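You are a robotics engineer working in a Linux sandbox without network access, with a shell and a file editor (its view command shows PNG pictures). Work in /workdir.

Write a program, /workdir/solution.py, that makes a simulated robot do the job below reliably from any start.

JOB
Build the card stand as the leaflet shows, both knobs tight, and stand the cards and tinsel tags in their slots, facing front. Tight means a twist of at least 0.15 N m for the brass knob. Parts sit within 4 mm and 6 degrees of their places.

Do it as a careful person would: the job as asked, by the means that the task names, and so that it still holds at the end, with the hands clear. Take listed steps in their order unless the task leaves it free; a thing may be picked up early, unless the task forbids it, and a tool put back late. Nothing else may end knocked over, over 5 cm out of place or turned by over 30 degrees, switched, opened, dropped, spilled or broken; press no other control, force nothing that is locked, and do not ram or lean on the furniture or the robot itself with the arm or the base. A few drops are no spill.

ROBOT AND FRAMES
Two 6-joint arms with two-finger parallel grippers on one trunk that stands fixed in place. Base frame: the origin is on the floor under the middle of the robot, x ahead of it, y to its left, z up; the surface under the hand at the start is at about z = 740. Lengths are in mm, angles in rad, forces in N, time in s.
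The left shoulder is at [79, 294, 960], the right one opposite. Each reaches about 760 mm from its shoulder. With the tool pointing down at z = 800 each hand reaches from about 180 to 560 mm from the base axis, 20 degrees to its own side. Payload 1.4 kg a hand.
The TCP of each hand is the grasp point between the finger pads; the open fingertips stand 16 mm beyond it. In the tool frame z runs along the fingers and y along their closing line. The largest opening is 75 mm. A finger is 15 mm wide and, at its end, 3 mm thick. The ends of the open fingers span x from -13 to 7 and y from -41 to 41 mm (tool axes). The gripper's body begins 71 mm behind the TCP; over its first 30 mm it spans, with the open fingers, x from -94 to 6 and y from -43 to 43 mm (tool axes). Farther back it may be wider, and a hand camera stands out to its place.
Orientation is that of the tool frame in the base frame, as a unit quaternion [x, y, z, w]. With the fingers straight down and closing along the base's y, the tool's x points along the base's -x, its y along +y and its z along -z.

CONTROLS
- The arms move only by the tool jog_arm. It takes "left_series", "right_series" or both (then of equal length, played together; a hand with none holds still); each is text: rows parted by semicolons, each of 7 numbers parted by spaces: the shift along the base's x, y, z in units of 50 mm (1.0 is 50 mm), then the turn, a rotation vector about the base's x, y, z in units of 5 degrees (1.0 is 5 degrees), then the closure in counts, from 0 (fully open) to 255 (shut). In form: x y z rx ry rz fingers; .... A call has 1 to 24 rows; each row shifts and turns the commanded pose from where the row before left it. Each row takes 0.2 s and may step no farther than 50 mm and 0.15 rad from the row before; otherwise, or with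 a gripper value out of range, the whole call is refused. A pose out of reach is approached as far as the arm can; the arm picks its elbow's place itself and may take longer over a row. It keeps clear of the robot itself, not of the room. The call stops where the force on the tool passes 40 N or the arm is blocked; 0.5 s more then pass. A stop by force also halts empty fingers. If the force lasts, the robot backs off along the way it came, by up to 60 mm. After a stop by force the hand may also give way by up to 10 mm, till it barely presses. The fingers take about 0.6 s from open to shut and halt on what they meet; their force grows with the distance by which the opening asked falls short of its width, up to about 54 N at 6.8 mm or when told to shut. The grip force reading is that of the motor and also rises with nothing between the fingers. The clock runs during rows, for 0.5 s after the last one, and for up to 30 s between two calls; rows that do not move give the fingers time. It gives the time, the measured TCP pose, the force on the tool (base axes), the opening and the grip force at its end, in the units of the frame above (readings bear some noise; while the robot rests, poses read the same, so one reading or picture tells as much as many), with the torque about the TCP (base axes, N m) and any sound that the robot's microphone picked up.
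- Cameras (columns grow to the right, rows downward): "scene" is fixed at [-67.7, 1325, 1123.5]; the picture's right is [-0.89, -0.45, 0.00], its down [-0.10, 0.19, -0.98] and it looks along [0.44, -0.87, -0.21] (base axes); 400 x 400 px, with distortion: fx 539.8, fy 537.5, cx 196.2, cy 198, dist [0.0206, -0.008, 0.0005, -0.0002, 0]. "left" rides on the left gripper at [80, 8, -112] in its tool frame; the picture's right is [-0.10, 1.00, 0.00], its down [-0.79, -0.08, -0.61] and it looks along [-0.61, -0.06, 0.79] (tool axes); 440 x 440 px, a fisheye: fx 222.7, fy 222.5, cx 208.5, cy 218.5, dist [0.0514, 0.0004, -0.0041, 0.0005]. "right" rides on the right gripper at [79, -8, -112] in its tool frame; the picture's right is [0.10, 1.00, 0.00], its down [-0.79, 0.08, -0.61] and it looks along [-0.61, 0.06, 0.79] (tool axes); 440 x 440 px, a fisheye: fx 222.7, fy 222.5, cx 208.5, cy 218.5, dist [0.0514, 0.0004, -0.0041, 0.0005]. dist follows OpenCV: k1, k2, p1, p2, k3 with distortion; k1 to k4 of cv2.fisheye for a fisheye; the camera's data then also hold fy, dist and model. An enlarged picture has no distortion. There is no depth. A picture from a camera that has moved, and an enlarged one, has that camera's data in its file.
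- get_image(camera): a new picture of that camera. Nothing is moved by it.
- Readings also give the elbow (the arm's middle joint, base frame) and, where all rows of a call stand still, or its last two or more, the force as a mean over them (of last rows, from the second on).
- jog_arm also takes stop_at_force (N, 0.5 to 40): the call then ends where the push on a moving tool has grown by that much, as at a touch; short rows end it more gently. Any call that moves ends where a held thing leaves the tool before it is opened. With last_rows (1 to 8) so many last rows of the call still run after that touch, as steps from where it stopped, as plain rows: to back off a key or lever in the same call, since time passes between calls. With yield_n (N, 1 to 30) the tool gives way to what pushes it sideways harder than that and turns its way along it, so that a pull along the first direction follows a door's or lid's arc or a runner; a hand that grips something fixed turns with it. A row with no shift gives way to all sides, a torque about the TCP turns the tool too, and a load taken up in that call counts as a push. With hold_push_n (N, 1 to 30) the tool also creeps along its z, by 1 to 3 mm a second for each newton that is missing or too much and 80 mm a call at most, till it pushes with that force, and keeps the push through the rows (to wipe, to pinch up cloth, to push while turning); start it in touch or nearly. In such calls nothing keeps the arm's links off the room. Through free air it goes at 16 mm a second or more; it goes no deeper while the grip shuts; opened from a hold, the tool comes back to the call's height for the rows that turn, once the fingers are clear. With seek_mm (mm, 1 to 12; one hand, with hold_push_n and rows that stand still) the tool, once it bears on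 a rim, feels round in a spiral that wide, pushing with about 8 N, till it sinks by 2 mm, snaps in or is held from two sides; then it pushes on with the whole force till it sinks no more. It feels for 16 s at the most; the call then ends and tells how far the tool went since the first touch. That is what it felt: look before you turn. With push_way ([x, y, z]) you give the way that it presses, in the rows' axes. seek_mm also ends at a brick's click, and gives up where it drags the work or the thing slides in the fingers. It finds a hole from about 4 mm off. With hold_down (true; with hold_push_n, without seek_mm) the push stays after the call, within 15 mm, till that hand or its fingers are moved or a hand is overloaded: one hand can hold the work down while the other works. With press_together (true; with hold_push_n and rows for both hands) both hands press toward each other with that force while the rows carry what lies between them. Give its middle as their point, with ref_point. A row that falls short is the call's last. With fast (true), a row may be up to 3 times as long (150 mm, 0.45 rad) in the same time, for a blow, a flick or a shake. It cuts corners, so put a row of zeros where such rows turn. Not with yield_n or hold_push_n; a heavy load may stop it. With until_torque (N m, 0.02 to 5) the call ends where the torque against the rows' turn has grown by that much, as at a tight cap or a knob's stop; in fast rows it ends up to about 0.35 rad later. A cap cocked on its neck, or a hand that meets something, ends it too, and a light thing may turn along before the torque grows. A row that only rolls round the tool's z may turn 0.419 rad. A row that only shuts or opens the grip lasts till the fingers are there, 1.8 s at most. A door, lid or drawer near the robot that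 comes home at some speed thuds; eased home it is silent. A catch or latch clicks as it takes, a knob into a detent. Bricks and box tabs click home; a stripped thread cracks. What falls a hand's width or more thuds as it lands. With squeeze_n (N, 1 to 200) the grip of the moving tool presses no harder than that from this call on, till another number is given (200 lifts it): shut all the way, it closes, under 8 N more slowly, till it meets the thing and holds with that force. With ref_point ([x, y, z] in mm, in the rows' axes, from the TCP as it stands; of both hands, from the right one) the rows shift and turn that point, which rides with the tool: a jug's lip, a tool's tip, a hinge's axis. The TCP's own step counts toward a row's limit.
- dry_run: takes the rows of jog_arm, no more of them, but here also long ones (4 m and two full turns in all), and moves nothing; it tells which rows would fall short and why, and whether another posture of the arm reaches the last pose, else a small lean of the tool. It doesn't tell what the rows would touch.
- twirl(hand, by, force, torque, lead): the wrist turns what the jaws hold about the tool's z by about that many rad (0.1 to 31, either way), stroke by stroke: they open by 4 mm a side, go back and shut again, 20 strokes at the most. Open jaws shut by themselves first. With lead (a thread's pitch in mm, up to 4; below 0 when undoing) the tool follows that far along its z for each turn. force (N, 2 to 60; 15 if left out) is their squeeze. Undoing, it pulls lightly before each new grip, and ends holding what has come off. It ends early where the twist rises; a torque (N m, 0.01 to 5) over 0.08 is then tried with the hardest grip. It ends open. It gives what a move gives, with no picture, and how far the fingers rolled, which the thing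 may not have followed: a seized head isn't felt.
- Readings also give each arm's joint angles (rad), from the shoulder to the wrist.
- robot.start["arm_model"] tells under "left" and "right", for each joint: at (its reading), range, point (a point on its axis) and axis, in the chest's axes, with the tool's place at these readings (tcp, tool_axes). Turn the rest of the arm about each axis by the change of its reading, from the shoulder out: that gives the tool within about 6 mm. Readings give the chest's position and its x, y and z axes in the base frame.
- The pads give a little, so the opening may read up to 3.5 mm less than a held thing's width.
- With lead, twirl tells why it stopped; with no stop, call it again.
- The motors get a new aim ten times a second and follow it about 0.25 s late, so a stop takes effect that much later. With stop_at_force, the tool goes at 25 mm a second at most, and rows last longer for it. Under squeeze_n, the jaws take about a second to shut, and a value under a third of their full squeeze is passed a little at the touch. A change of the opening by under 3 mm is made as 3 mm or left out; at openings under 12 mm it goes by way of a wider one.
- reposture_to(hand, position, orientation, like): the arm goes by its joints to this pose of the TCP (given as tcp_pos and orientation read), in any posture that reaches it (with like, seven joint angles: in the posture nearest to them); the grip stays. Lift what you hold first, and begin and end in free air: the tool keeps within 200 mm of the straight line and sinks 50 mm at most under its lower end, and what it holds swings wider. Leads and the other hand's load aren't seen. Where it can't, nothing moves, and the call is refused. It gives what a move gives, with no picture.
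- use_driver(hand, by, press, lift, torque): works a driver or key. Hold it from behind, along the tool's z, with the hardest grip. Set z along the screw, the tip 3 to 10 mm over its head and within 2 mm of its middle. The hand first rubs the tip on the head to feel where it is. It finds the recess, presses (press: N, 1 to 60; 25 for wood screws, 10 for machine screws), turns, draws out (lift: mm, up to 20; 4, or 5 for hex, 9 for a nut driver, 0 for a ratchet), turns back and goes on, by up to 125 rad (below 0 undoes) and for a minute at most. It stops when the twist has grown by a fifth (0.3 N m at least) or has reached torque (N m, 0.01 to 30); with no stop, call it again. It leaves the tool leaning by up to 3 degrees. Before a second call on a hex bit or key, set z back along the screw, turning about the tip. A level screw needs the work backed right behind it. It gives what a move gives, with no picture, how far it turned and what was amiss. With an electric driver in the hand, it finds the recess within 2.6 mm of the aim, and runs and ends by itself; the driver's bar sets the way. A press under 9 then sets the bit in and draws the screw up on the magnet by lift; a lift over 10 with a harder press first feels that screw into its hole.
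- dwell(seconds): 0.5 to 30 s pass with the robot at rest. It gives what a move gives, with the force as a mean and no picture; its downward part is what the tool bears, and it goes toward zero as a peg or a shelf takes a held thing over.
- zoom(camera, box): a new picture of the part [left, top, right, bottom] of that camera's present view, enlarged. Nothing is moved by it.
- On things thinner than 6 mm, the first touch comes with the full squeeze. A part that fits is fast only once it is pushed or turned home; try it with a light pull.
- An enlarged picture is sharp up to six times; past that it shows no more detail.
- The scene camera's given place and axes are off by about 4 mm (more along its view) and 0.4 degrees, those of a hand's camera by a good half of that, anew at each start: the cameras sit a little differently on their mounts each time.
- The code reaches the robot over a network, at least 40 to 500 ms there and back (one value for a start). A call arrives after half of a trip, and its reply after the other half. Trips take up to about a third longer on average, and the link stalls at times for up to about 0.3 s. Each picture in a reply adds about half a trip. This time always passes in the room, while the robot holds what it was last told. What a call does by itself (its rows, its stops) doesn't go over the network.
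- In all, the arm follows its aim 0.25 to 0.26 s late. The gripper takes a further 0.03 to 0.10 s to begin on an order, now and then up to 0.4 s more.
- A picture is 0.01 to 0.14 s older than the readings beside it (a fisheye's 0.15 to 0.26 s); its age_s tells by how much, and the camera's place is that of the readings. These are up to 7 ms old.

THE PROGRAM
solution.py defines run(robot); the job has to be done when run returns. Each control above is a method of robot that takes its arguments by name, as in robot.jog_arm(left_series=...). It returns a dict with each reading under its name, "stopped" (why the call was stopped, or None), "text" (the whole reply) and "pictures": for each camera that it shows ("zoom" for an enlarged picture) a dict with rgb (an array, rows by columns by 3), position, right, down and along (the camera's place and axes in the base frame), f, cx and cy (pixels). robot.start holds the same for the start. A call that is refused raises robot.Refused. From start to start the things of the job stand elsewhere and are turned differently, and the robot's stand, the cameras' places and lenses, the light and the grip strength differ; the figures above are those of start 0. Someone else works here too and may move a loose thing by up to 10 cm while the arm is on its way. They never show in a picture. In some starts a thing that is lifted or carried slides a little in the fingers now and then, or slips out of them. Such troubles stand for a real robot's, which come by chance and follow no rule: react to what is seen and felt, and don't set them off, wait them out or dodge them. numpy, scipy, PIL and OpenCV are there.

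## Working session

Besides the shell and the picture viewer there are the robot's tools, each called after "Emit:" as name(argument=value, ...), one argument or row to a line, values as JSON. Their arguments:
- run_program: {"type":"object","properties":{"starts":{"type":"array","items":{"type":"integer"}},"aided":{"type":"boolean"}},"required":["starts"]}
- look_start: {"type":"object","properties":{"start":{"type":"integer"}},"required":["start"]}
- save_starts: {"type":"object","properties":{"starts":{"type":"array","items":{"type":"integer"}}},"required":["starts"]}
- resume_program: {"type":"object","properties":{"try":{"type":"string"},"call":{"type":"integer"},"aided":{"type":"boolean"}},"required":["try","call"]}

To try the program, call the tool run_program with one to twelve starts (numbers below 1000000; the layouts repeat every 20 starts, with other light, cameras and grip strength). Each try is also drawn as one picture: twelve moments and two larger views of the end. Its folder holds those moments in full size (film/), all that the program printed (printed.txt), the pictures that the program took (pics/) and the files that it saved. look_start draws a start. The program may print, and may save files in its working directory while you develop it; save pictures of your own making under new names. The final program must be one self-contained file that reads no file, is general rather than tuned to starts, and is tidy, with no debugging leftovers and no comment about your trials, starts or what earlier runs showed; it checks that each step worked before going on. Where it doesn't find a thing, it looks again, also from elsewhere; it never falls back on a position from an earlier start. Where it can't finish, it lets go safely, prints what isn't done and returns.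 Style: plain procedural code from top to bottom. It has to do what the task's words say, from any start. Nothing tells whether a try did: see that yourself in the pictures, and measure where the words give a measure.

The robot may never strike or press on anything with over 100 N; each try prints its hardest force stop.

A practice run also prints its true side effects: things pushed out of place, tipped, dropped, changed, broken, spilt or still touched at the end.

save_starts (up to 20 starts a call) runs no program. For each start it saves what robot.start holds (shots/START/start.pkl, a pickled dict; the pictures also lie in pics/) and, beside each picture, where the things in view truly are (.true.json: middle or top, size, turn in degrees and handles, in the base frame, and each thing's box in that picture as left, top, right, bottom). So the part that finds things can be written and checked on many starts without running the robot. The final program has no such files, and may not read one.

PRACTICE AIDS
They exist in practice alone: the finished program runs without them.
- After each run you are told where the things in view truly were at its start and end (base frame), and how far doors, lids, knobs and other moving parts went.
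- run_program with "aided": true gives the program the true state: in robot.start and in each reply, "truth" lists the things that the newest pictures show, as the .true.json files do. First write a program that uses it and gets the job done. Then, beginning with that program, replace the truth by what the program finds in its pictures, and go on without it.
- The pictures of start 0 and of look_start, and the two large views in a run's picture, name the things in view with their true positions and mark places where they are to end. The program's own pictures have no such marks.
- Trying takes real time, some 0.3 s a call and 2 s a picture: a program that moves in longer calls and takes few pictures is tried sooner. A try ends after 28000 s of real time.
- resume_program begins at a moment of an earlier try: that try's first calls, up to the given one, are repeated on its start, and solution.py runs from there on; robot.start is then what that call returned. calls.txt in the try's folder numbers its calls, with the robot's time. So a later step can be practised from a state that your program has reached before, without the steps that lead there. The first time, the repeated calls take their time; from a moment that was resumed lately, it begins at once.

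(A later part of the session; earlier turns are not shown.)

```bash
cd /workdir/dev; cat p6_look.py
```

```text
# ---------------------------------------------------------------- looking

def zoom_box(lens, points, border=12):
    """The square of a camera's view that just holds these points, if it is worth enlarging."""
    size = lens["image"].shape[0]
    uv = np.clip(project(lens, points), 0, size)
    side = int(max(np.ptp(uv, axis=0).max() + 2 * border, 80))
    left, top = (int(v) for v in np.clip((uv.min(0) + uv.max(0) - side) / 2, 0, size - side))
    return [left, top, left + side, top + side] if side < 245 else None


def take_picture(camera, points=None, border=12):
    """A picture from a camera, enlarged so that it just shows these points of the room."""
    part = points is not None and zoom_box(now.lenses[camera], apply(inv(pose_of(camera + " camera")), points), border)
    if part:
        return prepare(now.robot.zoom(camera=camera, box=part)["pictures"]["zoom"], now.gains[camera])
    return prepare(now.robot.get_image(camera=camera)["pictures"][camera], now.gains[camera])


def balance(camera, pic):
    """Sets the camera's gains by the colour of the table. Gives the picture anew."""
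    eye = pose_of(camera + " camera")
    points = apply(inv(eye), now.rng.uniform((200, -500, TABLE_Z), (700, 600, TABLE_Z), (1500, 3)))
    uv = project(pic, points)
    bare = in_picture(pic, uv) & (cast(view_from(eye)[1], unit(points), eye[2, :3])[0] > np.linalg.norm(points, axis=1) - 1)
    now.gains[camera] = now.gains[camera] * WOOD / np.median(sample(pic, uv[None])[0][bare], axis=0)
    return prepare(pic, now.gains[camera])


def corners_of(*names):
    return np.vstack([blocks_of([placed(name)])[:, 6:, :3].reshape(-1, 3) for name in names])


def view_from(camera_pose):
    """The names of the things, the scene in a camera's axes, and where up is."""
    names, scene = world_scene()
    return names, [(model, inv(camera_pose) @ T) for model, T in scene], camera_pose[2, :3]


def is_card(name):
    return now.things[name].kind.endswith(("card", "tag"))


def fit_thing(camera, pic, name, whole=False, extra=0.0):
    """Fits a thing (whole: with all that rides on it; the bar always with its posts) to a picture, without taking the result in."""
    names, scene, up = view_from(pose_of(camera + " camera"))
    group = [names.index(n) for n in riders(name) if whole or n == name or name == "bar" and now.things[n].kind == "post"]
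    _, slope, cov = relation(name, camera + " camera")
    step, information, matched, weight = fit_model(pic, scene, group, up, cov + extra)
    index = group[0]
    scene[index] = scene[index][0], scene[index][1] @ step_pose(step)
    expected, seen = seen_colours(pic, scene, index, up)
    colour = colour_match(seen, expected).mean() if len(seen) > 8 else 0.5
    return SimpleNamespace(name=name, slope=slope, cov=cov + extra, step=step, pose=pose_of(name) @ step_pose(step),
                           information=information, matched=matched, weight=weight, colour=colour, whole=whole and len(group) > 1,
                           merit=weight * (matched - 0.5) * colour,
                           good=matched > 0.45 and weight > 2 and colour > (0.1 if is_card(name) else 0.2))


def tempered(information, name, whole=False):
    """What is left of a fit's information when the errors of the models are allowed for.
    Pictures tell little of how a slim thing is turned about its own axis."""
    floor = spread(1.0, 0.4) if whole else spread(0.15, (0.08, 0.08, 30 if now.things[name].kind in ("post", "knob") else 0.08))
    return np.linalg.solve(2 * np.eye(6) + information @ floor, information)


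def take_in(fit):
    prior, raw = fit.cov + spread(0.02, 0.01), fit.information + spread(1e-4, 1e-2)
    correct(fit.slope, fit.step + np.linalg.solve(raw, np.linalg.solve(prior, fit.step)), tempered(raw, fit.name, fit.whole))


def best_guess(camera, pic, name, guesses, beat=0.0, axis=None):
    """Fits a thing from each of these (parent, pose, covariance), and keeps the best fit if it is good enough,
    and if the picture shows where the thing lies along this axis."""
    thing = now.things[name]
    best = beat, None, thing.parent, thing.pose, now.cov.copy()
    room = fixtures(riders(name) + ["rack"], now.furniture[:1 if name in HOLDERS else 4])      # the rack has slots
    for guess in guesses:
        put(name, *guess)
        fit = fit_thing(camera, pic, name, whole=True)
        own_share = guess[2] @ np.linalg.solve(fit.cov, fit.step)
        inside = gap(blocks_of([(MODELS[thing.kind], pose_of(name) @ step_pose(own_share))]), room) < -9
        shown = axis is None or np.linalg.solve(np.eye(6) + fit.cov @ fit.information, fit.cov)[axis, axis] < fit.cov[axis, axis] / 3
        if fit.good and fit.merit > best[0] and shown and not inside:
            best = fit.merit, fit, thing.parent, thing.pose, now.cov.copy()
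    _, fit, thing.parent, thing.pose, now.cov = best
    if fit:
        now.cov[thing.at, thing.at] *= 3
        take_in(fit)
    return fit


def check_slots(camera, pic, name):
    """A beam's edges fit whichever way up it is, so this looks for the face whose middle line is dark."""
    names, scene, up = view_from(pose_of(camera + " camera"))
    (model, C), turns, darkness = scene[names.index(name)], (0, 180, 90, -90), []
    middle = shift(0, 0, model["high"][2] / 2)
    for turn in turns:
        face = C @ middle @ turn_y(turn) @ (shift(0, 0, 11) if turn % 180 else middle)
        points = apply(face, [(x, s * y, 0) for y in (12, 21, 30, 50, 60, 70) for s in (-1, 1) for x in (-7, 7, -2, -1, 0, 1, 2)])
        uv = project(pic, points)
        shown = in_picture(pic, uv) & (cast(scene, unit(points), up)[0] > np.linalg.norm(points, axis=1) - 1)
        across = unit(project(pic, points[::7] + face[:3, 1]) - uv[::7])[:, ::-1] * (-1, 1)
        wide = np.abs(((uv[1::7] - uv[::7]) * across).sum(1)) > 5
        levels = sample(pic, uv.reshape(12, 7, 2)).sum(2)[shown.reshape(12, 7).all(1) & wide] + 60
        darkness.append(1 - np.median(levels[:, 2:].min(1) / levels[:, :2].min(1)) if len(levels) > 3 else 0.14)
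    if max(darkness) > darkness[0] + 0.13:
        relabel(name, middle @ turn_y(turns[np.argmax(darkness)]) @ inv(middle))
        loosen(name, spread(2, 2))
        raise Trouble("the slots of the %s face another way" % name)


def measure(camera, pic, name, whole=False):
    """Corrects what is known of a thing from a picture, allowing for more play if it fits badly. Gives the fit."""
    thing, fit = now.things[name], fit_thing(camera, pic, name, whole)
    if fit.matched < 0.66 and fit.weight > 5 and thing.parent != camera:      # a hand sees what it holds edge-on
        for scale in (2, 12) if thing.parent in HANDS else (2,):
            extra = scale * play_of(name)
            moved = fit_thing(camera, pic, name, whole, extra)
            if moved.good and moved.matched > max(fit.matched + 0.12, 0.72 * fit.good):
                loosen(name, extra)
                if name == "base" and riders(name)[1:]:
                    doubt_posture(camera, name, 3 * extra)
                fit = moved
                break
    long = thing.kind in BEAMS and holder_of(name) != "base" or thing.kind == "post" and thing.parent in HANDS
    if long and fit.weight > 6 and thing.parent != camera:
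        # Long edges fit wherever along them the model lies, and the holding hand does not see the ends.
        slides = [(0, y, 0) for y in range(15, 91, 15)] if thing.kind in BEAMS else [(0, 0, z) for z in (4, 8)]
        doubt = spread((1, 8, 3), 1.5) if thing.kind in BEAMS else spread((1.5, 1.5, 2.5), 1.5)
        along = [(thing.parent, thing.pose @ shift(*np.multiply(way, s)), doubt) for way in slides for s in (-1, 1)]
        slid = best_guess(camera, pic, name, along, max(fit.merit, 0) + 1 + 0.04 * fit.weight, np.argmax(slides[0]))
        if slid:
            say("   slid", name)
            return slid
    if fit.good:
        take_in(fit)
        if thing.kind in BEAMS and holder_of(name) != "base":
            check_slots(camera, pic, name)
    return fit


def ends_of(name):
    """The two points of a part's foot that have to meet its seat."""
    kind = now.things[name].kind
    half = min(MODELS[kind]["high"][1], 148 if kind == "bar" else 118)
    return np.array([(0, -half, 0), (0, half, 0)])


def doubt_about(names, information=0.0):
    """How unsure (mm) the ends of the first thing are against the others, or else in the room, given this further
    information on the steps of the things and of a camera."""
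    poses, slopes = zip(*map(locate, names))
    cov = block_diag(np.vstack(slopes) @ now.cov @ np.vstack(slopes).T, spread(3, 0.5))
    cov = np.linalg.solve(np.eye(len(cov)) + np.dot(cov, information), cov)
    variances = []
    for end in ends_of(names[0]):
        point, slope = poses[0] @ shift(*end), np.zeros((3, len(cov)))
        slope[:, :6] = adjoint(shift(*-end))[:3]
        if len(names) > 1:
            k = 1 + np.argmin([np.linalg.norm((T - point)[:2, 3]) for T in poses[1:]])
            slope[:, 6 * k:6 * k + 6] = -adjoint(inv(point) @ poses[k])[:3]
        variances.append(np.diag(slope @ cov @ slope.T) @ (1, 0.7, 0.3))
    return np.sqrt(np.mean(variances))


def choose_view(hand, names, points, stay, busy, lowest):
    """Joint angles at which the hand's camera, showing these points, tells most about the first thing's place among the others.
    It keeps away from the poses (busy) that the other hand is about to take, and looks down by at least so many degrees."""
    room, start = fixtures(), joints_now(hand)
    rival = np.concatenate([arm_blocks(other(hand))] + [blocks_of(arm_links(other(hand), joints_for(other(hand), T)[0], 44)) for T in busy])
    middle, mount, lens = points.mean(0), now.things[hand + " camera"].pose, now.lenses[hand]
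    size, opening = np.linalg.norm(points - middle, axis=1).max(), now.arms[hand].opening
    candidates = [(0.0, start)] if stay and clearance(hand, start, opening, room, rival) > 20 else []
    for k in range(4000):
        azimuth, elevation, distance = now.rng.uniform((-115, lowest, 190), (115, 70, 270 + min(k / 6, 280)))
        pose = shift(*middle) @ turn_z(azimuth) @ turn_y(elevation) @ shift(-distance - 0.4 * size, 0, 0)
        pose = pose @ turn_y(90) @ turn_z(90) @ turn_x(-now.rng.uniform(12, 28)) @ turn_y(now.rng.uniform(-15, 15))
        q, margin = joints_for(hand, pose @ inv(mount))
        if margin > 0.1 and clearance(hand, q, opening, room, rival) > 30:
            candidates.append((0.4 + np.linalg.norm((q - start) * LEVERS) / 1500, q))
            if len(candidates) == 24:
                break
    all_names, scene = world_scene()
    own = len(all_names) + 2 + 4 * HANDS.index(hand)
    best = np.inf, start
    for cost, q in candidates:
        scene[own:own + 4] = arm_links(hand, q, opening)
        camera = scene[own][1] @ mount
        view, seen = [(model, inv(camera) @ T) for model, T in scene], apply(inv(camera), points)
        part = np.array(zoom_box(lens, seen) or (0, 0, 440, 440))
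        zoom, information = max(1, 330 / (part[2] - part[0])), np.zeros((6 * len(names) + 6,) * 2)
        for k, index in enumerate(map(all_names.index, names)):
            found = edge_points(lens, view, [index], camera[2, :3])
            if found:
                shown = np.all((found["uv"] > part[:2]) & (found["uv"] < part[2:]), axis=1)
                J = found["J"][shown] * zoom * np.sqrt(found["share"][shown, None])
                slope = np.hstack([np.eye(6, 6 * len(names), 6 * k), -adjoint(inv(view[index][1]))])
                information += slope.T @ tempered(J.T @ J, names[k]) @ slope
        cost += 30 * np.mean(~in_picture(lens, project(lens, seen), 10)) + 7 * np.log(doubt_about(names, information) + 0.2)
        best = min(best, (cost, q), key=lambda b: b[0])
    return best[1]


def go_and_view(hand, names, points, stay=True, busy=(), lowest=5):
    """Takes the hand's camera to a good view, without disturbing the other arm."""
    for _ in range(3):
        view = choose_view(hand, names, points, stay, busy, lowest)
        if np.abs(view - joints_now(hand)).max() < 0.01:
            return
        path = find_path(hand, view, (28, 16))
        if path is not None:
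            return follow(hand, path[1:])


# ---------------------------------------------------------------- finding things

def ways_to_lie(kind, leaning=()):
    """The poses in which a thing may rest over the table's origin, or lean by one of these angles."""
    if kind in HOLDERS:
        return [np.eye(4)]
    rests = []
    for turn in (0, 90, -90, 180) if kind in BEAMS else {"knob": (0, 90), "post": (90, -90)}.get(kind, (90, -90, 0, *leaning)):
        corners = apply(turn_y(turn), MODELS[kind]["blocks"][:, 6:, :3].reshape(-1, 3))
        middle = (corners.min(0) + corners.max(0)) / 2
        rests.append(shift(-middle[0], -middle[1], -corners[:, 2].min()) @ turn_y(turn))
    return rests


def search(camera, pic, name, middle, reach, headings=np.arange(0, 360, 3), raised=0.0):
    """Looks for a thing anywhere within reach of a point; raised is how far over the table it may lie."""
    kind, eye = now.things[name].kind, pose_of(camera + " camera")
    group = [(MODELS[now.things[n].kind], inv(pose_of(name)) @ pose_of(n)) for n in riders(name)]
    seen_from = eye[:3, 3] - (*middle, TABLE_Z) if np.ptp(headings) < 90 else np.array([0, 0, 3000.0])
    rests, beam, found = [shift(0, 0, raised / 2) @ rest for rest in ways_to_lie(kind, (25, -25, 50, -50))], kind in BEAMS, []
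    for rest in rests[:1] if beam else rests:
        pattern = template([(model, rest @ T) for model, T in group], seen_from)
        turns = headings[headings < 180] if beam else headings[::120 if rest[2, 2] > 0.9 else 10] if kind == "knob" else headings
        for score, T in search_plane(pic, eye, pattern, middle, reach, turns, 6):
            found += [(score, T, each) for each in (rests if beam else [rest])]
    found.sort(key=lambda guess: -guess[0])
    doubt = spread((15, 15, 0.3 + raised / 2), (0.05 + raised / 6, 0.05 + raised / 6, 3))
    guesses = [(score, (None, T @ rest, adjoint(inv(rest)) @ doubt @ adjoint(inv(rest)).T)) for score, T, rest in found[:12]]
    first = [guess for score, guess in guesses if score > 0.9 * found[0][0]]
    others = [guess for score, guess in guesses[len(first):] if score > 0.6 * found[0][0]]
    here = fit_thing(camera, pic, name, whole=True)
    beat = here.good * here.merit * (1.3 if now.things[name].parent else 0.99)
    return best_guess(camera, pic, name, first, beat) or best_guess(camera, pic, name, others, beat) or here.good and measure(
        camera, pic, name, whole=True)


def holder_of(name):
    """The thing on the table, or the hand, that carries this one; or else itself."""
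    parent = None if name in HANDS else now.things[name].parent
    return name if parent is None else holder_of(parent)


def refind(name):
    """Looks for a thing where it was and around there, from several places. One that was dropped has to show clearly,
    and from two places."""
    thing, holder, corners = now.things[name], holder_of(name), corners_of(name)
    lost, last_pose = now.cov[thing.at, thing.at][0, 0] > 400, thing.pose
    for attempt in range(1, 9) if lost else range(4):
        free, aside = [hand for hand in HANDS if not now.arms[hand].held], now.rng.normal(0, (60, 120, 0)) * (attempt > 4)
        hand = sorted(free, key=lambda hand: -SIDE[hand] * corners[0, 1])[attempt // 2 % len(free)]
        points = np.vstack([corners + aside + np.multiply((x, y, 0), 45 * min(attempt, 3)) for x in (-1, 1) for y in (-1, 1)])
        loosen(holder, play_of(holder))
        if attempt:
            park(other(hand))
        go_and_view(hand, [name], points, attempt == 0, lowest=42 if attempt % 2 or lost else 5)
        pic = take_picture(hand, points, 40)
        if holder != "base":
            measure(hand, pic, "base", whole=True)
        if holder in HOLDERS:
            place = pose_of(holder)
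            fit = measure(hand, pic, holder, whole=True)
            if not fit.good or fit.matched < 0.66:
                fit = search(hand, pic, holder, place[:2, 3], 130, heading(place) + np.arange(-30, 31, 3))
            if name != holder:
                fit = measure(hand, pic, name)
            if fit and fit.good and fit.matched > 0.62 - 0.06 * attempt:
                return
            if attempt == 0 or name == holder:
                continue
        fit = search(hand, pic, name, points.mean(0)[:2], 130 + 50 * min(attempt, 3), raised=18)
        if fit and lost:
            go_and_view(hand, [name], corners_of(name), False, lowest=30)
            fit = measure(hand, take_picture(hand, corners_of(name), 30), name)
            say("   second look", fit.matched, fit.weight)
        if fit and (not lost or fit.good and fit.matched > 0.86 - 0.025 * attempt and fit.weight > 5):
            return
        if lost:
            put(name, None, last_pose, spread(30, 20))
    raise Trouble("cannot find the " + name)


def lay_out():
    """Enters all things, still out of sight, with the places that they have in their holders."""
    for k, kind in enumerate(["base", "rack", "post tray", "red rail", "green rail", "blue rail", "bar"]):
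        add_thing(kind, kind, None, shift(3000 + 500 * k, 0, 0), spread(1, 1))
    in_slot = spread((0.6, 0.7, 0.3), (0.2, 2.0, 0.5))
    for k in range(2):
        add_thing("side %d" % k, "side", "rack", shift(80 * k, 0, 6), in_slot)
        add_thing("post %d" % k, "post", "post tray", shift(44 * k - 22, 99, 13) @ turn_x(90), spread((1, 0.5, 2), (0.3, 0.5, 1)))
        add_thing("knob %d" % k, "knob", "post tray", shift(22 - 44 * k, -136, 8), spread((1, 1, 0.5), (1, 1, 0.1)))
    for k in range(7):
        add_thing("tag %d" % k, "white tag", "rack", shift(43 * k - 17.5, 123, 6) @ turn_y(-1), in_slot)
    for kind, x, y in (("navy card", 175, 0), ("yellow card", 230, 0), ("winter card", 292, 43)):
        add_thing(kind, kind, "rack", shift(x, y, 6), in_slot)


def survey():
    """Finds the base, the holders and the loose beams, from further places as long as one is missing."""
    tilts = np.arange(-30, 31, 3)
    wanted = {"base": ((500, 30), 180, tilts, 0), "rack": ((310, -340), 170, tilts, 0), "post tray": ((300, 80), 190, tilts, 0)}
    wanted.update({name: ((450, 300), 380, np.arange(0, 180, 3), 18) for name in BEAMS})
    views = [("left", (335, 130, 995), -15, 18, ["base"]), ("left", (380, 420, 995), 10, 15, BEAMS),
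             ("right", (300, -330, 995), 0, 20, ["rack"]), ("right", (335, -130, 995), 20, 18, ["base", "post tray"]),
             ("left", (300, 180, 985), -30, 8, wanted), ("right", (400, -200, 985), 10, 25, wanted),
             ("left", (450, 330, 985), 20, 25, wanted), ("right", (260, -300, 975), -10, 8, wanted),
             ("left", (420, 100, 985), -20, 25, wanted), ("left", (300, 480, 975), 30, 10, wanted)]
    found, balanced = [], []
    for k, (hand, place, yaw, pitch, names) in enumerate(views):
        if k > 3 and len(found) == len(wanted):
            break
        travel(hand, joints_for(hand, tool_pose(place, yaw, pitch, yaw))[0])
        pic = take_picture(hand)
        if hand not in balanced:
            pic = balance(hand, pic)
            balanced.append(hand)
        for name in found:
            if name not in BEAMS:
                measure(hand, pic, name, whole=True)
        found += [name for name in names if name not in found and search(hand, pic, name, *wanted[name])]
    if len(found) < len(wanted):
        raise Trouble("cannot find the " + ", ".join(name for name in wanted if name not in found))
    now.table_front = min(corners_of("rack", "post tray")[:, 0])
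    now.furniture += [(LEAFLET, shift(*pose_of("base")[:3, 3])), (TUB, pose_of("rack"))]


def sort_tags():
    """Tells the three green tags from the four white ones by the share of green in their faces."""
    tags, shares, neither = ["tag %d" % k for k in range(7)], {}, 0.1
    for name in tags[3:] + tags * 2:
        if name in shares:
            continue
        go_and_view("right", [name], corners_of(*tags[tags.index(name):][:4]), False)
        pic = take_picture("right")
        measure("right", pic, "rack", whole=True)
        names, scene, up = view_from(pose_of("right camera"))
        for tag in tags:
            expected, seen = seen_colours(pic, scene, names.index(tag), up, 1000)
            face = seen[expected[:, 2] > 0.6 * expected[:, 0]] + 10
            if len(face) > 120 and unit(inv(scene[names.index(tag)][1])[:3, 3])[0] < -0.3:
                shares[tag] = max(shares.get(tag, 0), np.mean(face[:, 1] > 1.6 * face[:, 0]))
        values = np.array([shares.get(tag, neither) for tag in tags])
        say("   greenness", 10 * values)
        if np.sum(values > neither) == 3 or np.sum(values < neither) == 4:
            break
    for k in np.argsort(values)[-3:]:
        now.things[tags[k]].kind = "green tag"
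```

```bash
cd /workdir/dev; cat p7_grips.py p9_run.py
```

```text
# ---------------------------------------------------------------- choosing grips

HANDOVER_COST, EDGE_COST, PICK_SLACKS = 7.0, 25.0, (20, 14, 10)


def pad_places(kind):
    """Where the middle of the pads may lie on a part, (y, z), and what speaks against it."""
    half, top = MODELS[kind]["high"][1:]
    if kind == "post":
        return [(y, z, 0.9 * y + abs(z - 110) / 40) for y in (0, 3, 5, 7, 9) for z in (80, 110, 150)]
    if kind == "knob":
        return [(0, 14.5, 0)]
    if kind == "side":
        return [(-8, 56, 0), (-40, 94, 1), (-46, 60, 1.5), (-46, 25, 2), (40, 18, 2), (0, 18, 2)]
    if kind in BEAMS:
        return [(y, top - 12, max(abs(y) / 25, abs(y) / 5 - 16)) for y in range(-150, 151, 30)]
    if "tag" in kind:
        places = [(0, 87, 0), (0, 91, 1.5), (13, 86, 0.3), (14, 90, 1.8), (27, 78, 1.2), (27, 14, 2)]
    else:
        places = [(y, top - down, y / 35 + cost) for y in (0, half / 2, half - 14) for down, cost in ((14, 0), (8, 1.5))]
        places += [(half - 14, top * part, 2) for part in (0.7, 0.45, 0.15)]
    return places + [(-y, z, cost) for y, z, cost in places if y]


def twins(kind):
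    """The turns that leave a part as it is."""
    return [turn_z(a) for a in range(0, 360, 180 if kind in BEAMS else {"post": 90, "knob": 20}.get(kind, 360))]


def make_grip(kind, pose, width, cost=0.0, number=-1):
    """A grip: the tool's pose in the part, the width held, a cost, and how far back the fingers stand clear."""
    back = 36.0
    while gap(blocks_of([(hand_model(0), pose @ shift(0, 0, -back))]), MODELS[kind]["blocks"]) < 16:
        back += 6
    return SimpleNamespace(pose=pose, width=width, cost=cost, number=number, back=shift(0, 0, -back))


@lru_cache(maxsize=None)
def grips_of(kind):
    """The grips by a part's faces; for a side that lies flat, also by the edges of its highest or lowest step."""
    model, grips = MODELS[kind], []
    for y, z, cost in pad_places(kind):
        faces = [(shift(0, y, z), 2 * model["high"][0])]
        if kind in BEAMS:
            faces.append((shift(0, y, model["high"][2] / 2) @ turn_y(90), model["high"][2]))
        for (middle, width), angle, flip in product(faces, range(-180, 180, 15), (90, -90)):
            pose = middle @ turn_x(angle) @ turn_z(flip) @ turn_y(180) @ inv(PAD)
            hand = blocks_of([(hand_model(round(width + 4)), pose)])
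            if gap(hand[:4], model["blocks"]) > 12 and gap(hand[4:], model["blocks"]) > 1:
                grips.append(make_grip(kind, pose, width, cost, len(grips)))
    if kind == "side":
        for middle, face, angle, flip in product((shift(0, -40, 100), shift(0, 54, 20) @ turn_x(90)), (0, 180), range(-30, 31, 15), (0, 180)):
            pose = middle @ turn_y(face) @ shift(2.5 - 7 * abs(np.sin(angle * DEG)), 0, 0) @ turn_y(90 + angle) @ turn_z(flip) @ shift(0, 0, -16)
            grips.append(make_grip(kind, pose, 40, EDGE_COST + abs(angle) / 10, len(grips)))
    return grips


def options(kind, pose, rise, grips, hands=HANDS, swings=(), askew=0, leeway=0):
    """The ways in which an arm can reach a part at a pose, lift it, back off from it and swing it about its axis;
    cheapest first. A hand that stands askew about that axis rolls the part as it shuts."""
    found = []
    for grip, twin, hand in product(grips, twins(kind), hands):
        tool = pose @ turn_z(askew) @ twin @ grip.pose
        if tool[2, 2] > 0.2:
            continue
        poses = [tool, tool @ grip.back, shift(0, 0, rise) @ tool] + [pose @ turn_z(a) @ twin @ grip.pose for a in swings]
        margin, least = 1.0, 0.06 - 0.015 * leeway
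        for T in poses:
            margin = min(margin, joints_for(hand, T)[1]) if margin > least else margin
        if margin > least:
            cost = grip.cost + 14 * max(0, 0.25 - margin) + 35 * max(0, 0.13 - margin) + 1.5 * (1 + tool[2, 2]) + abs(askew) / 4
            cost += now.whim * now.rng.random()
            found.append(SimpleNamespace(cost=cost, hand=hand, grip=grip, twin=twin, tool=tool, poses=poses, askew=askew,
                                         leeway=leeway, full=None))
    return sorted(found, key=lambda option: option.cost)


def full_cost(option, room, slacks):
    """An option's cost with its nearness to other things, with the jaws wider than the part by the best of some slacks."""
    if option.full is None:
        option.full = np.inf
        for slack in slacks:
            least, opening = 10.0, option.grip.width + slack
            for T in option.poses + [option.tool @ shift(0, 0, -20)]:
                if least > 1 - option.leeway:
                    least = min(least, clearance(option.hand, joints_for(option.hand, T)[0], opening, room))
            cost = option.cost + 0.06 * ((10 - least) ** 2 + (10 - slack / 2) ** 2)
            if least > 1 - option.leeway and cost < option.full:
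                option.full, option.opening = cost, opening
            if least > 8:
                break
    return option.full


def cheapest(choices, room, slacks, count):
    found = []
    for option in choices:
        if len(found) >= count:
            break
        if full_cost(option, room, slacks) < np.inf:
            found.append(option)
    return sorted(found, key=lambda option: option.full)


def present_grip(hand):
    """The grip in which a hand holds its part."""
    thing, width = now.things[now.arms[hand].held], now.arms[hand].width
    return make_grip(thing.kind, inv(thing.pose), width, EDGE_COST * (width > 30))


# ---------------------------------------------------------------- passing a part from hand to hand

def crowding(held, grip):
    """What speaks against taking a part in one grip from a hand that holds it in another."""
    holder = blocks_of([(hand_model(round(held.width + 16)), held.pose)])
    apart = min(gap(holder, blocks_of([(hand_model(round(grip.width + 20)), grip.pose @ back)])) for back in (np.eye(4), grip.back))
    return 0.25 * max(0, 20 - apart) if apart > (6 if held.number < 0 else 10) else np.inf


def meeting_place(hand, held, grip, kind):
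    """Joint angles at which this hand can pass a part from one grip to the other hand's, or None."""
    taker, room, load = other(hand), fixtures(), (MODELS[kind], inv(held.pose))
    between = inv(held.pose) @ grip.pose
    starts = joints_now(hand), joints_now(taker)

    def rate(T):
        (own, own_margin), (q, margin) = joints_for(hand, T), joints_for(taker, T @ between)
        margin = min(margin, own_margin)
        if margin > 0.12:
            margin = min(margin, joints_for(taker, T @ between @ grip.back)[1], joints_for(hand, T @ held.back)[1])
        way = np.linalg.norm((own - starts[0]) * LEVERS) + np.linalg.norm((q - starts[1]) * LEVERS)
        return way / 800 + 10 * max(0, 0.45 - margin) + np.linalg.norm(T[:3, 3] - (380, -40, 1020)) / 200, margin, T, own, q

    found = [rate(T) for T in now.meetings[hand]]
    for _ in range(300):
        toward, pitch = -SIDE[hand] * now.rng.uniform(-20, 110), now.rng.uniform(0, 110)
        found.append(rate(tool_pose(now.rng.uniform((280, -250, 900), (500, 150, 1150)), toward + now.rng.uniform(-120, 120), pitch, toward)))
    for size in (1.0, 0.5):
        found.sort(key=lambda f: f[0])
        if found[0][1] < -0.3 * size:
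            return None
        found += [rate(f[2] @ step_pose(now.rng.normal(size=6) * np.repeat((50, 0.3), 3) * size)) for f in found[:25] * 6]
    searches = 0
    for _, _, T, own, q in sorted((f for f in found if f[1] > 0.12), key=lambda f: f[0])[:80]:
        mine, its = arm_links(hand, own, held.width), arm_links(taker, q, grip.width + 20)
        behind, away = joints_for(taker, T @ between @ grip.back)[0], joints_for(hand, T @ held.back)[0]
        if (min(gap(blocks_of(mine[1:]), blocks_of(its)), gap(blocks_of(mine), blocks_of(its[1:]))) > 15
                and clearance(hand, own, held.width, room, None, load) > 25 and clearance(taker, q, 50, room) > 25
                and clearance(taker, behind, 50, room) > 20):
            part, searches = [(load[0], T @ load[1])], searches + 1
            if all(find_path(arm, park_joints(arm), (16,), start, blocks_of(links + part)) is not None
                   for arm, start, links in ((taker, behind, mine), (hand, away, its))):
                now.meetings[hand] = now.meetings[hand][-20:] + [T]
                return own
            if searches == 3:
                break
    return None


def plan_passing(kind, starts, places, best):
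    """The cheapest way from one of these holds to one of these places by one or two handovers, if it costs less
    than best: (cost, the hold to start from, the other hand's grip, where they meet)."""
    def turned(grip):
        return [SimpleNamespace(**dict(vars(grip), pose=twin @ grip.pose)) for twin in twins(kind)]

    ways = [(start.full + place.full + HANDOVER_COST, start, place.grip, None)
            for start, place in product(starts, places) if start.hand != place.hand]
    ways += [(start.full + place.full + 2 * HANDOVER_COST + middle.cost + now.rng.random(), start, middle, place.grip)
             for start, place in product(starts[:6], places[:8]) if start.hand == place.hand for middle in grips_of(kind)]
    tried = 0
    for cost, start, first, last in sorted(ways, key=lambda way: way[0]):
        if cost >= best[0] - 0.5 or tried > (60 if best[0] == np.inf else 12):
            break
        for grip, after in product(turned(first), turned(last) if last else [None]):
            total = cost + crowding(start.grip, grip)
            if after and total < best[0]:
                total += crowding(grip, after)
            if total < best[0] - 0.5:
                tried += 1
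                meeting = meeting_place(start.hand, start.grip, grip, kind)
                if meeting is not None and (not after or meeting_place(other(start.hand), grip, after, kind) is not None):
                    best = total, start, grip, meeting
    return best


def direct_pick(picks, places, room):
    """The cheapest of these picks whose grip also serves for one of these places: (cost, pick)."""
    best, by_grip = (np.inf, None), {}
    for place in places:
        by_grip.setdefault((place.hand, place.grip.number), []).append(place)
    pairs = [(pick, place) for pick in picks for place in by_grip.get((pick.hand, pick.grip.number), [])]
    for pick, place in sorted(pairs, key=lambda pair: pair[0].cost + pair[1].cost):
        if pick.cost + place.cost >= best[0]:
            break
        if full_cost(place, room, [12]) < np.inf:
            best = min(best, (full_cost(pick, room, PICK_SLACKS) + place.full, pick), key=lambda b: b[0])
    return best


def choose_pick(name, places):
    """The best way to pick a part up, with a view to placing it in one of these ways, or else to laying it down elsewhere."""
    kind, room = now.things[name].kind, fixtures([name])
    for leeway in (0, 3):
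        for askews in [(0,), (-12, 12, -22, 22)][:1 + (kind == "post")]:
            picks = [pick for askew in askews for pick in options(kind, pose_of(name), 35, grips_of(kind), askew=askew, leeway=leeway)]
            picks.sort(key=lambda pick: pick.cost)
            best = direct_pick(picks, places, room)
            if picks and places and kind != "knob" and best[0] > picks[0].cost + places[0].cost + HANDOVER_COST:
                best = plan_passing(kind, cheapest(picks, room, PICK_SLACKS, 120), cheapest(places, room, [12], 40), best)
            if best[0] < np.inf:
                return best[1]
        spare = [] if places and is_card(name) else cheapest(picks, room, PICK_SLACKS, 20)
        if spare:
            return spare[0]
    raise Trouble("no grip on the " + name)


def choose_spot(hand, places):
    """The tool's pose that lays the held part on a free spot, as flat as the grip allows, and if possible so that
    it can be picked up there for one of these places. A knob may also go on the post tray, which both hands reach."""
    kind, (model, held), spots, found = now.things[now.arms[hand].held].kind, load_of(hand), [], []
    rests, room = [rest @ twin for rest in ways_to_lie(kind) for twin in twins(kind)], fixtures()
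    for k in range(20000):
        x, y, yaw, tilt = now.rng.uniform((max(240, now.table_front + 40), -500, -180, -90), (560, 500, 180, 90))
        pose = turn_z(yaw) @ turn_y(tilt * (k % 8 == 0)) @ rests[now.rng.integers(len(rests))]
        pose = shift(0, 0, 1 - blocks_of([(model, pose), (hand_model(40), pose @ inv(held))])[:, 6:, 2].min()) @ pose
        floor = (x, y, TABLE_Z) if kind != "knob" or k % 3 else apply(pose_of("post tray"), now.rng.uniform((-26, -146, 9), (26, 90, 9)))
        cost = apply(pose, (model["low"] + model["high"]) / 2)[2] - 3 * pose[2, 2] + np.hypot(floor[0] - 320, floor[1]) / 100
        spots.append((cost, shift(*floor) @ pose))
    for cost, pose in sorted(spots, key=lambda spot: spot[0]):
        if found and (len(found) == 80 or cost > found[0][1] + 6):
            break
        (q, margin), (over, over_margin) = (joints_for(hand, shift(0, 0, z) @ pose @ inv(held)) for z in (0, 30))
        if min(margin, over_margin) > 0.1 and all(clearance(hand, at, 50, room, None, (model, held)) > least for at, least in ((q, 0), (over, 16))):
            picks = options(kind, pose, 35, grips_of(kind)) if places else []
            found.append((min(direct_pick(picks, places, room)[0], 50) + cost, cost, pose @ inv(held)))
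    if not found:
        raise Trouble("no free spot for the " + kind)
    return min(found, key=lambda spot: spot[0])[2]


def choose_handover(hand, step, places):
    """How the hand can place the part that it holds, or else the other hand's grip on it and where they meet."""
    kind, room, held = now.things[step.name].kind, fixtures(), present_grip(hand)
    here = cheapest(places_for(step, [held], [hand], leeway=4), room, [12], 20)
    best = (here[0].full - 4 if here else np.inf, None, None, None)
    if kind != "knob":
        best = plan_passing(kind, [SimpleNamespace(hand=hand, grip=held, full=0.0)], cheapest(places, room, [12], 40), best)
    return (here[0], None, None) if here and not best[1] else (None, *best[2:])


# ---------------------------------------------------------------- the places in the stand

SIDE_FOOT, POST_FOOT, SLOT_DEPTH = 8.0, 26.0, 13.5


def make_step(name, supports, depth):
    """A part, the poses of its seat on what carries it, and how deep it goes in. While the seat is felt for,
    the aim lies a little aside of it, and sinks if the part passes over it without a touch."""
    return SimpleNamespace(name=name, supports=supports, depth=depth, aside=np.eye(4), sink=0, push=np.zeros(3), hand=None)


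def leaflet_steps():
    steps = [make_step("side %d" % k, [("base", shift(-18.3, y, SIDE_FOOT) @ turn_z(90))], 22 - SIDE_FOOT)
             for k, y in enumerate((118, -118))]
    for name, y, top in (("red rail", 40, 40), ("green rail", 0, 78), ("blue rail", -40, 116)):
        steps.append(make_step(name, [("side %d" % k, shift(0, y, top - 14) @ turn_z(-90)) for k in range(2)], 14))
    steps += [make_step("post %d" % k, [("base", shift(65, y, POST_FOOT))], 56 - POST_FOOT) for k, y in enumerate((148, -148))]
    steps.append(make_step("bar", [("post %d" % k, shift(0, 0, 170)) for k in range(2)], 28))
    steps += [make_step("knob %d" % k, [("bar", shift(0, y, 20))], 8) for k, y in enumerate((148, -148))]
    steps.append(make_step("winter card", [("bar", shift(0, 0, 20 - SLOT_DEPTH))], SLOT_DEPTH))
    tags = {kind: [name for name, thing in now.things.items() if thing.kind == kind] for kind in ("green tag", "white tag")}
    rows = [("blue rail", ["navy card", "yellow card"], (75, -75), 2), ("green rail", tags["green tag"], (79, 0, -79), 1),
            ("red rail", tags["white tag"], (118.5, 39.5, -39.5, -118.5), 0)]
    for rail, names, places, lean in rows:
        # Leaning forward within the slot's play keeps the hand off the cards behind.
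        steps += [make_step(name, [(rail, shift(0, y, 26 - SLOT_DEPTH) @ turn_y(-lean))], SLOT_DEPTH) for name, y in zip(names, places)]
    return steps


def seat_of(step):
    """Where a part belongs. A beam lies along the line between its two supports."""
    poses = [pose_of(name) @ T @ shift(0, 0, -step.sink) for name, T in step.supports]
    if len(poses) == 1:
        return poses[0]
    along = unit((poses[0] - poses[1])[:3, 3] * (1, 1, 0))
    return frame(np.array([np.cross(along, (0, 0, 1)), along, (0, 0, 1)]).T, (poses[0] + poses[1])[:3, 3] / 2)


def carrier_of(step):
    return step.supports[0][0] if len(step.supports) == 1 else "base"


def places_for(step, grips, hands=HANDS, leeway=0):
    kind = now.things[step.name].kind
    if kind == "knob":
        return options(kind, seat_of(step) @ shift(0, 0, 5), step.depth + 18, grips, hands, (-35, -70), leeway=leeway)
    return options(kind, seat_of(step), step.depth + 23, grips, hands, leeway=leeway)


def relabel(name, turn):
    """Turns a part's axes by a turn that leaves the part as it is."""
    thing, slope = now.things[name], adjoint(inv(turn))
    thing.pose = thing.pose @ turn
    now.cov[thing.at] = slope @ now.cov[thing.at]
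    now.cov[:, thing.at] = now.cov[:, thing.at] @ slope.T


def off_seat(step):
    return pose_step(inv(seat_of(step)) @ pose_of(step.name))


# ---------------------------------------------------------------- the job

def build(undone):
    """Follows the leaflet, striking each step off the list when it has worked."""
    survey()
    sort_tags()
    steps = leaflet_steps()
    frame_steps, card_steps = steps[:10], steps[10:]
    now.steps = {step.name: step for step in steps}
    undone[:] = now.steps
    stops = stops_for_base()
    for step in frame_steps:
        if step.name == "bar":                           # the posts have gone in close behind the rails
            undone += [rail.name for rail in steps[2:5] if not try_to(confirm, rail.name, rail)]
        if not (try_to(do_first_step, step.name, step, stops) if step is steps[0] else try_to(do_step, step.name, step)):
            return
        undone.remove(step.name)
    home = pose_of("rack")
    try_to(slide_rack, "rack", shift(min(0, 235 - home[0, 3]), 0, 0) @ home)
    for step in card_steps:
        if not try_to(do_step, step.name, step):
            break
        undone.remove(step.name)
    else:
        undone += [rail.name for rail in steps[2:5] if not try_to(press_home, "base", rail)]
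        undone += [step.name for step in card_steps if not try_to(confirm, step.name, step)]
    clear_hands()
    if not try_to(slide_rack, "rack", home, 9):         # lifted, since its front may hang over the table's edge
        undone.append("putting the rack back")


def clear_hands():
    for hand in HANDS:
        if now.arms[hand].held:
            try_to(set_down, now.arms[hand].held, hand)


def run(robot):
    begin(robot)
    lay_out()
    undone = ["the whole stand"]
    try:
        build(undone)
    except Exception as trouble:
        print(trouble)
    clear_hands()
    for hand in HANDS:
        try_to(park, "base", hand)
    print("Not done: " + ", ".join(undone) if undone else "The stand is built and all cards and tags are in.")
```

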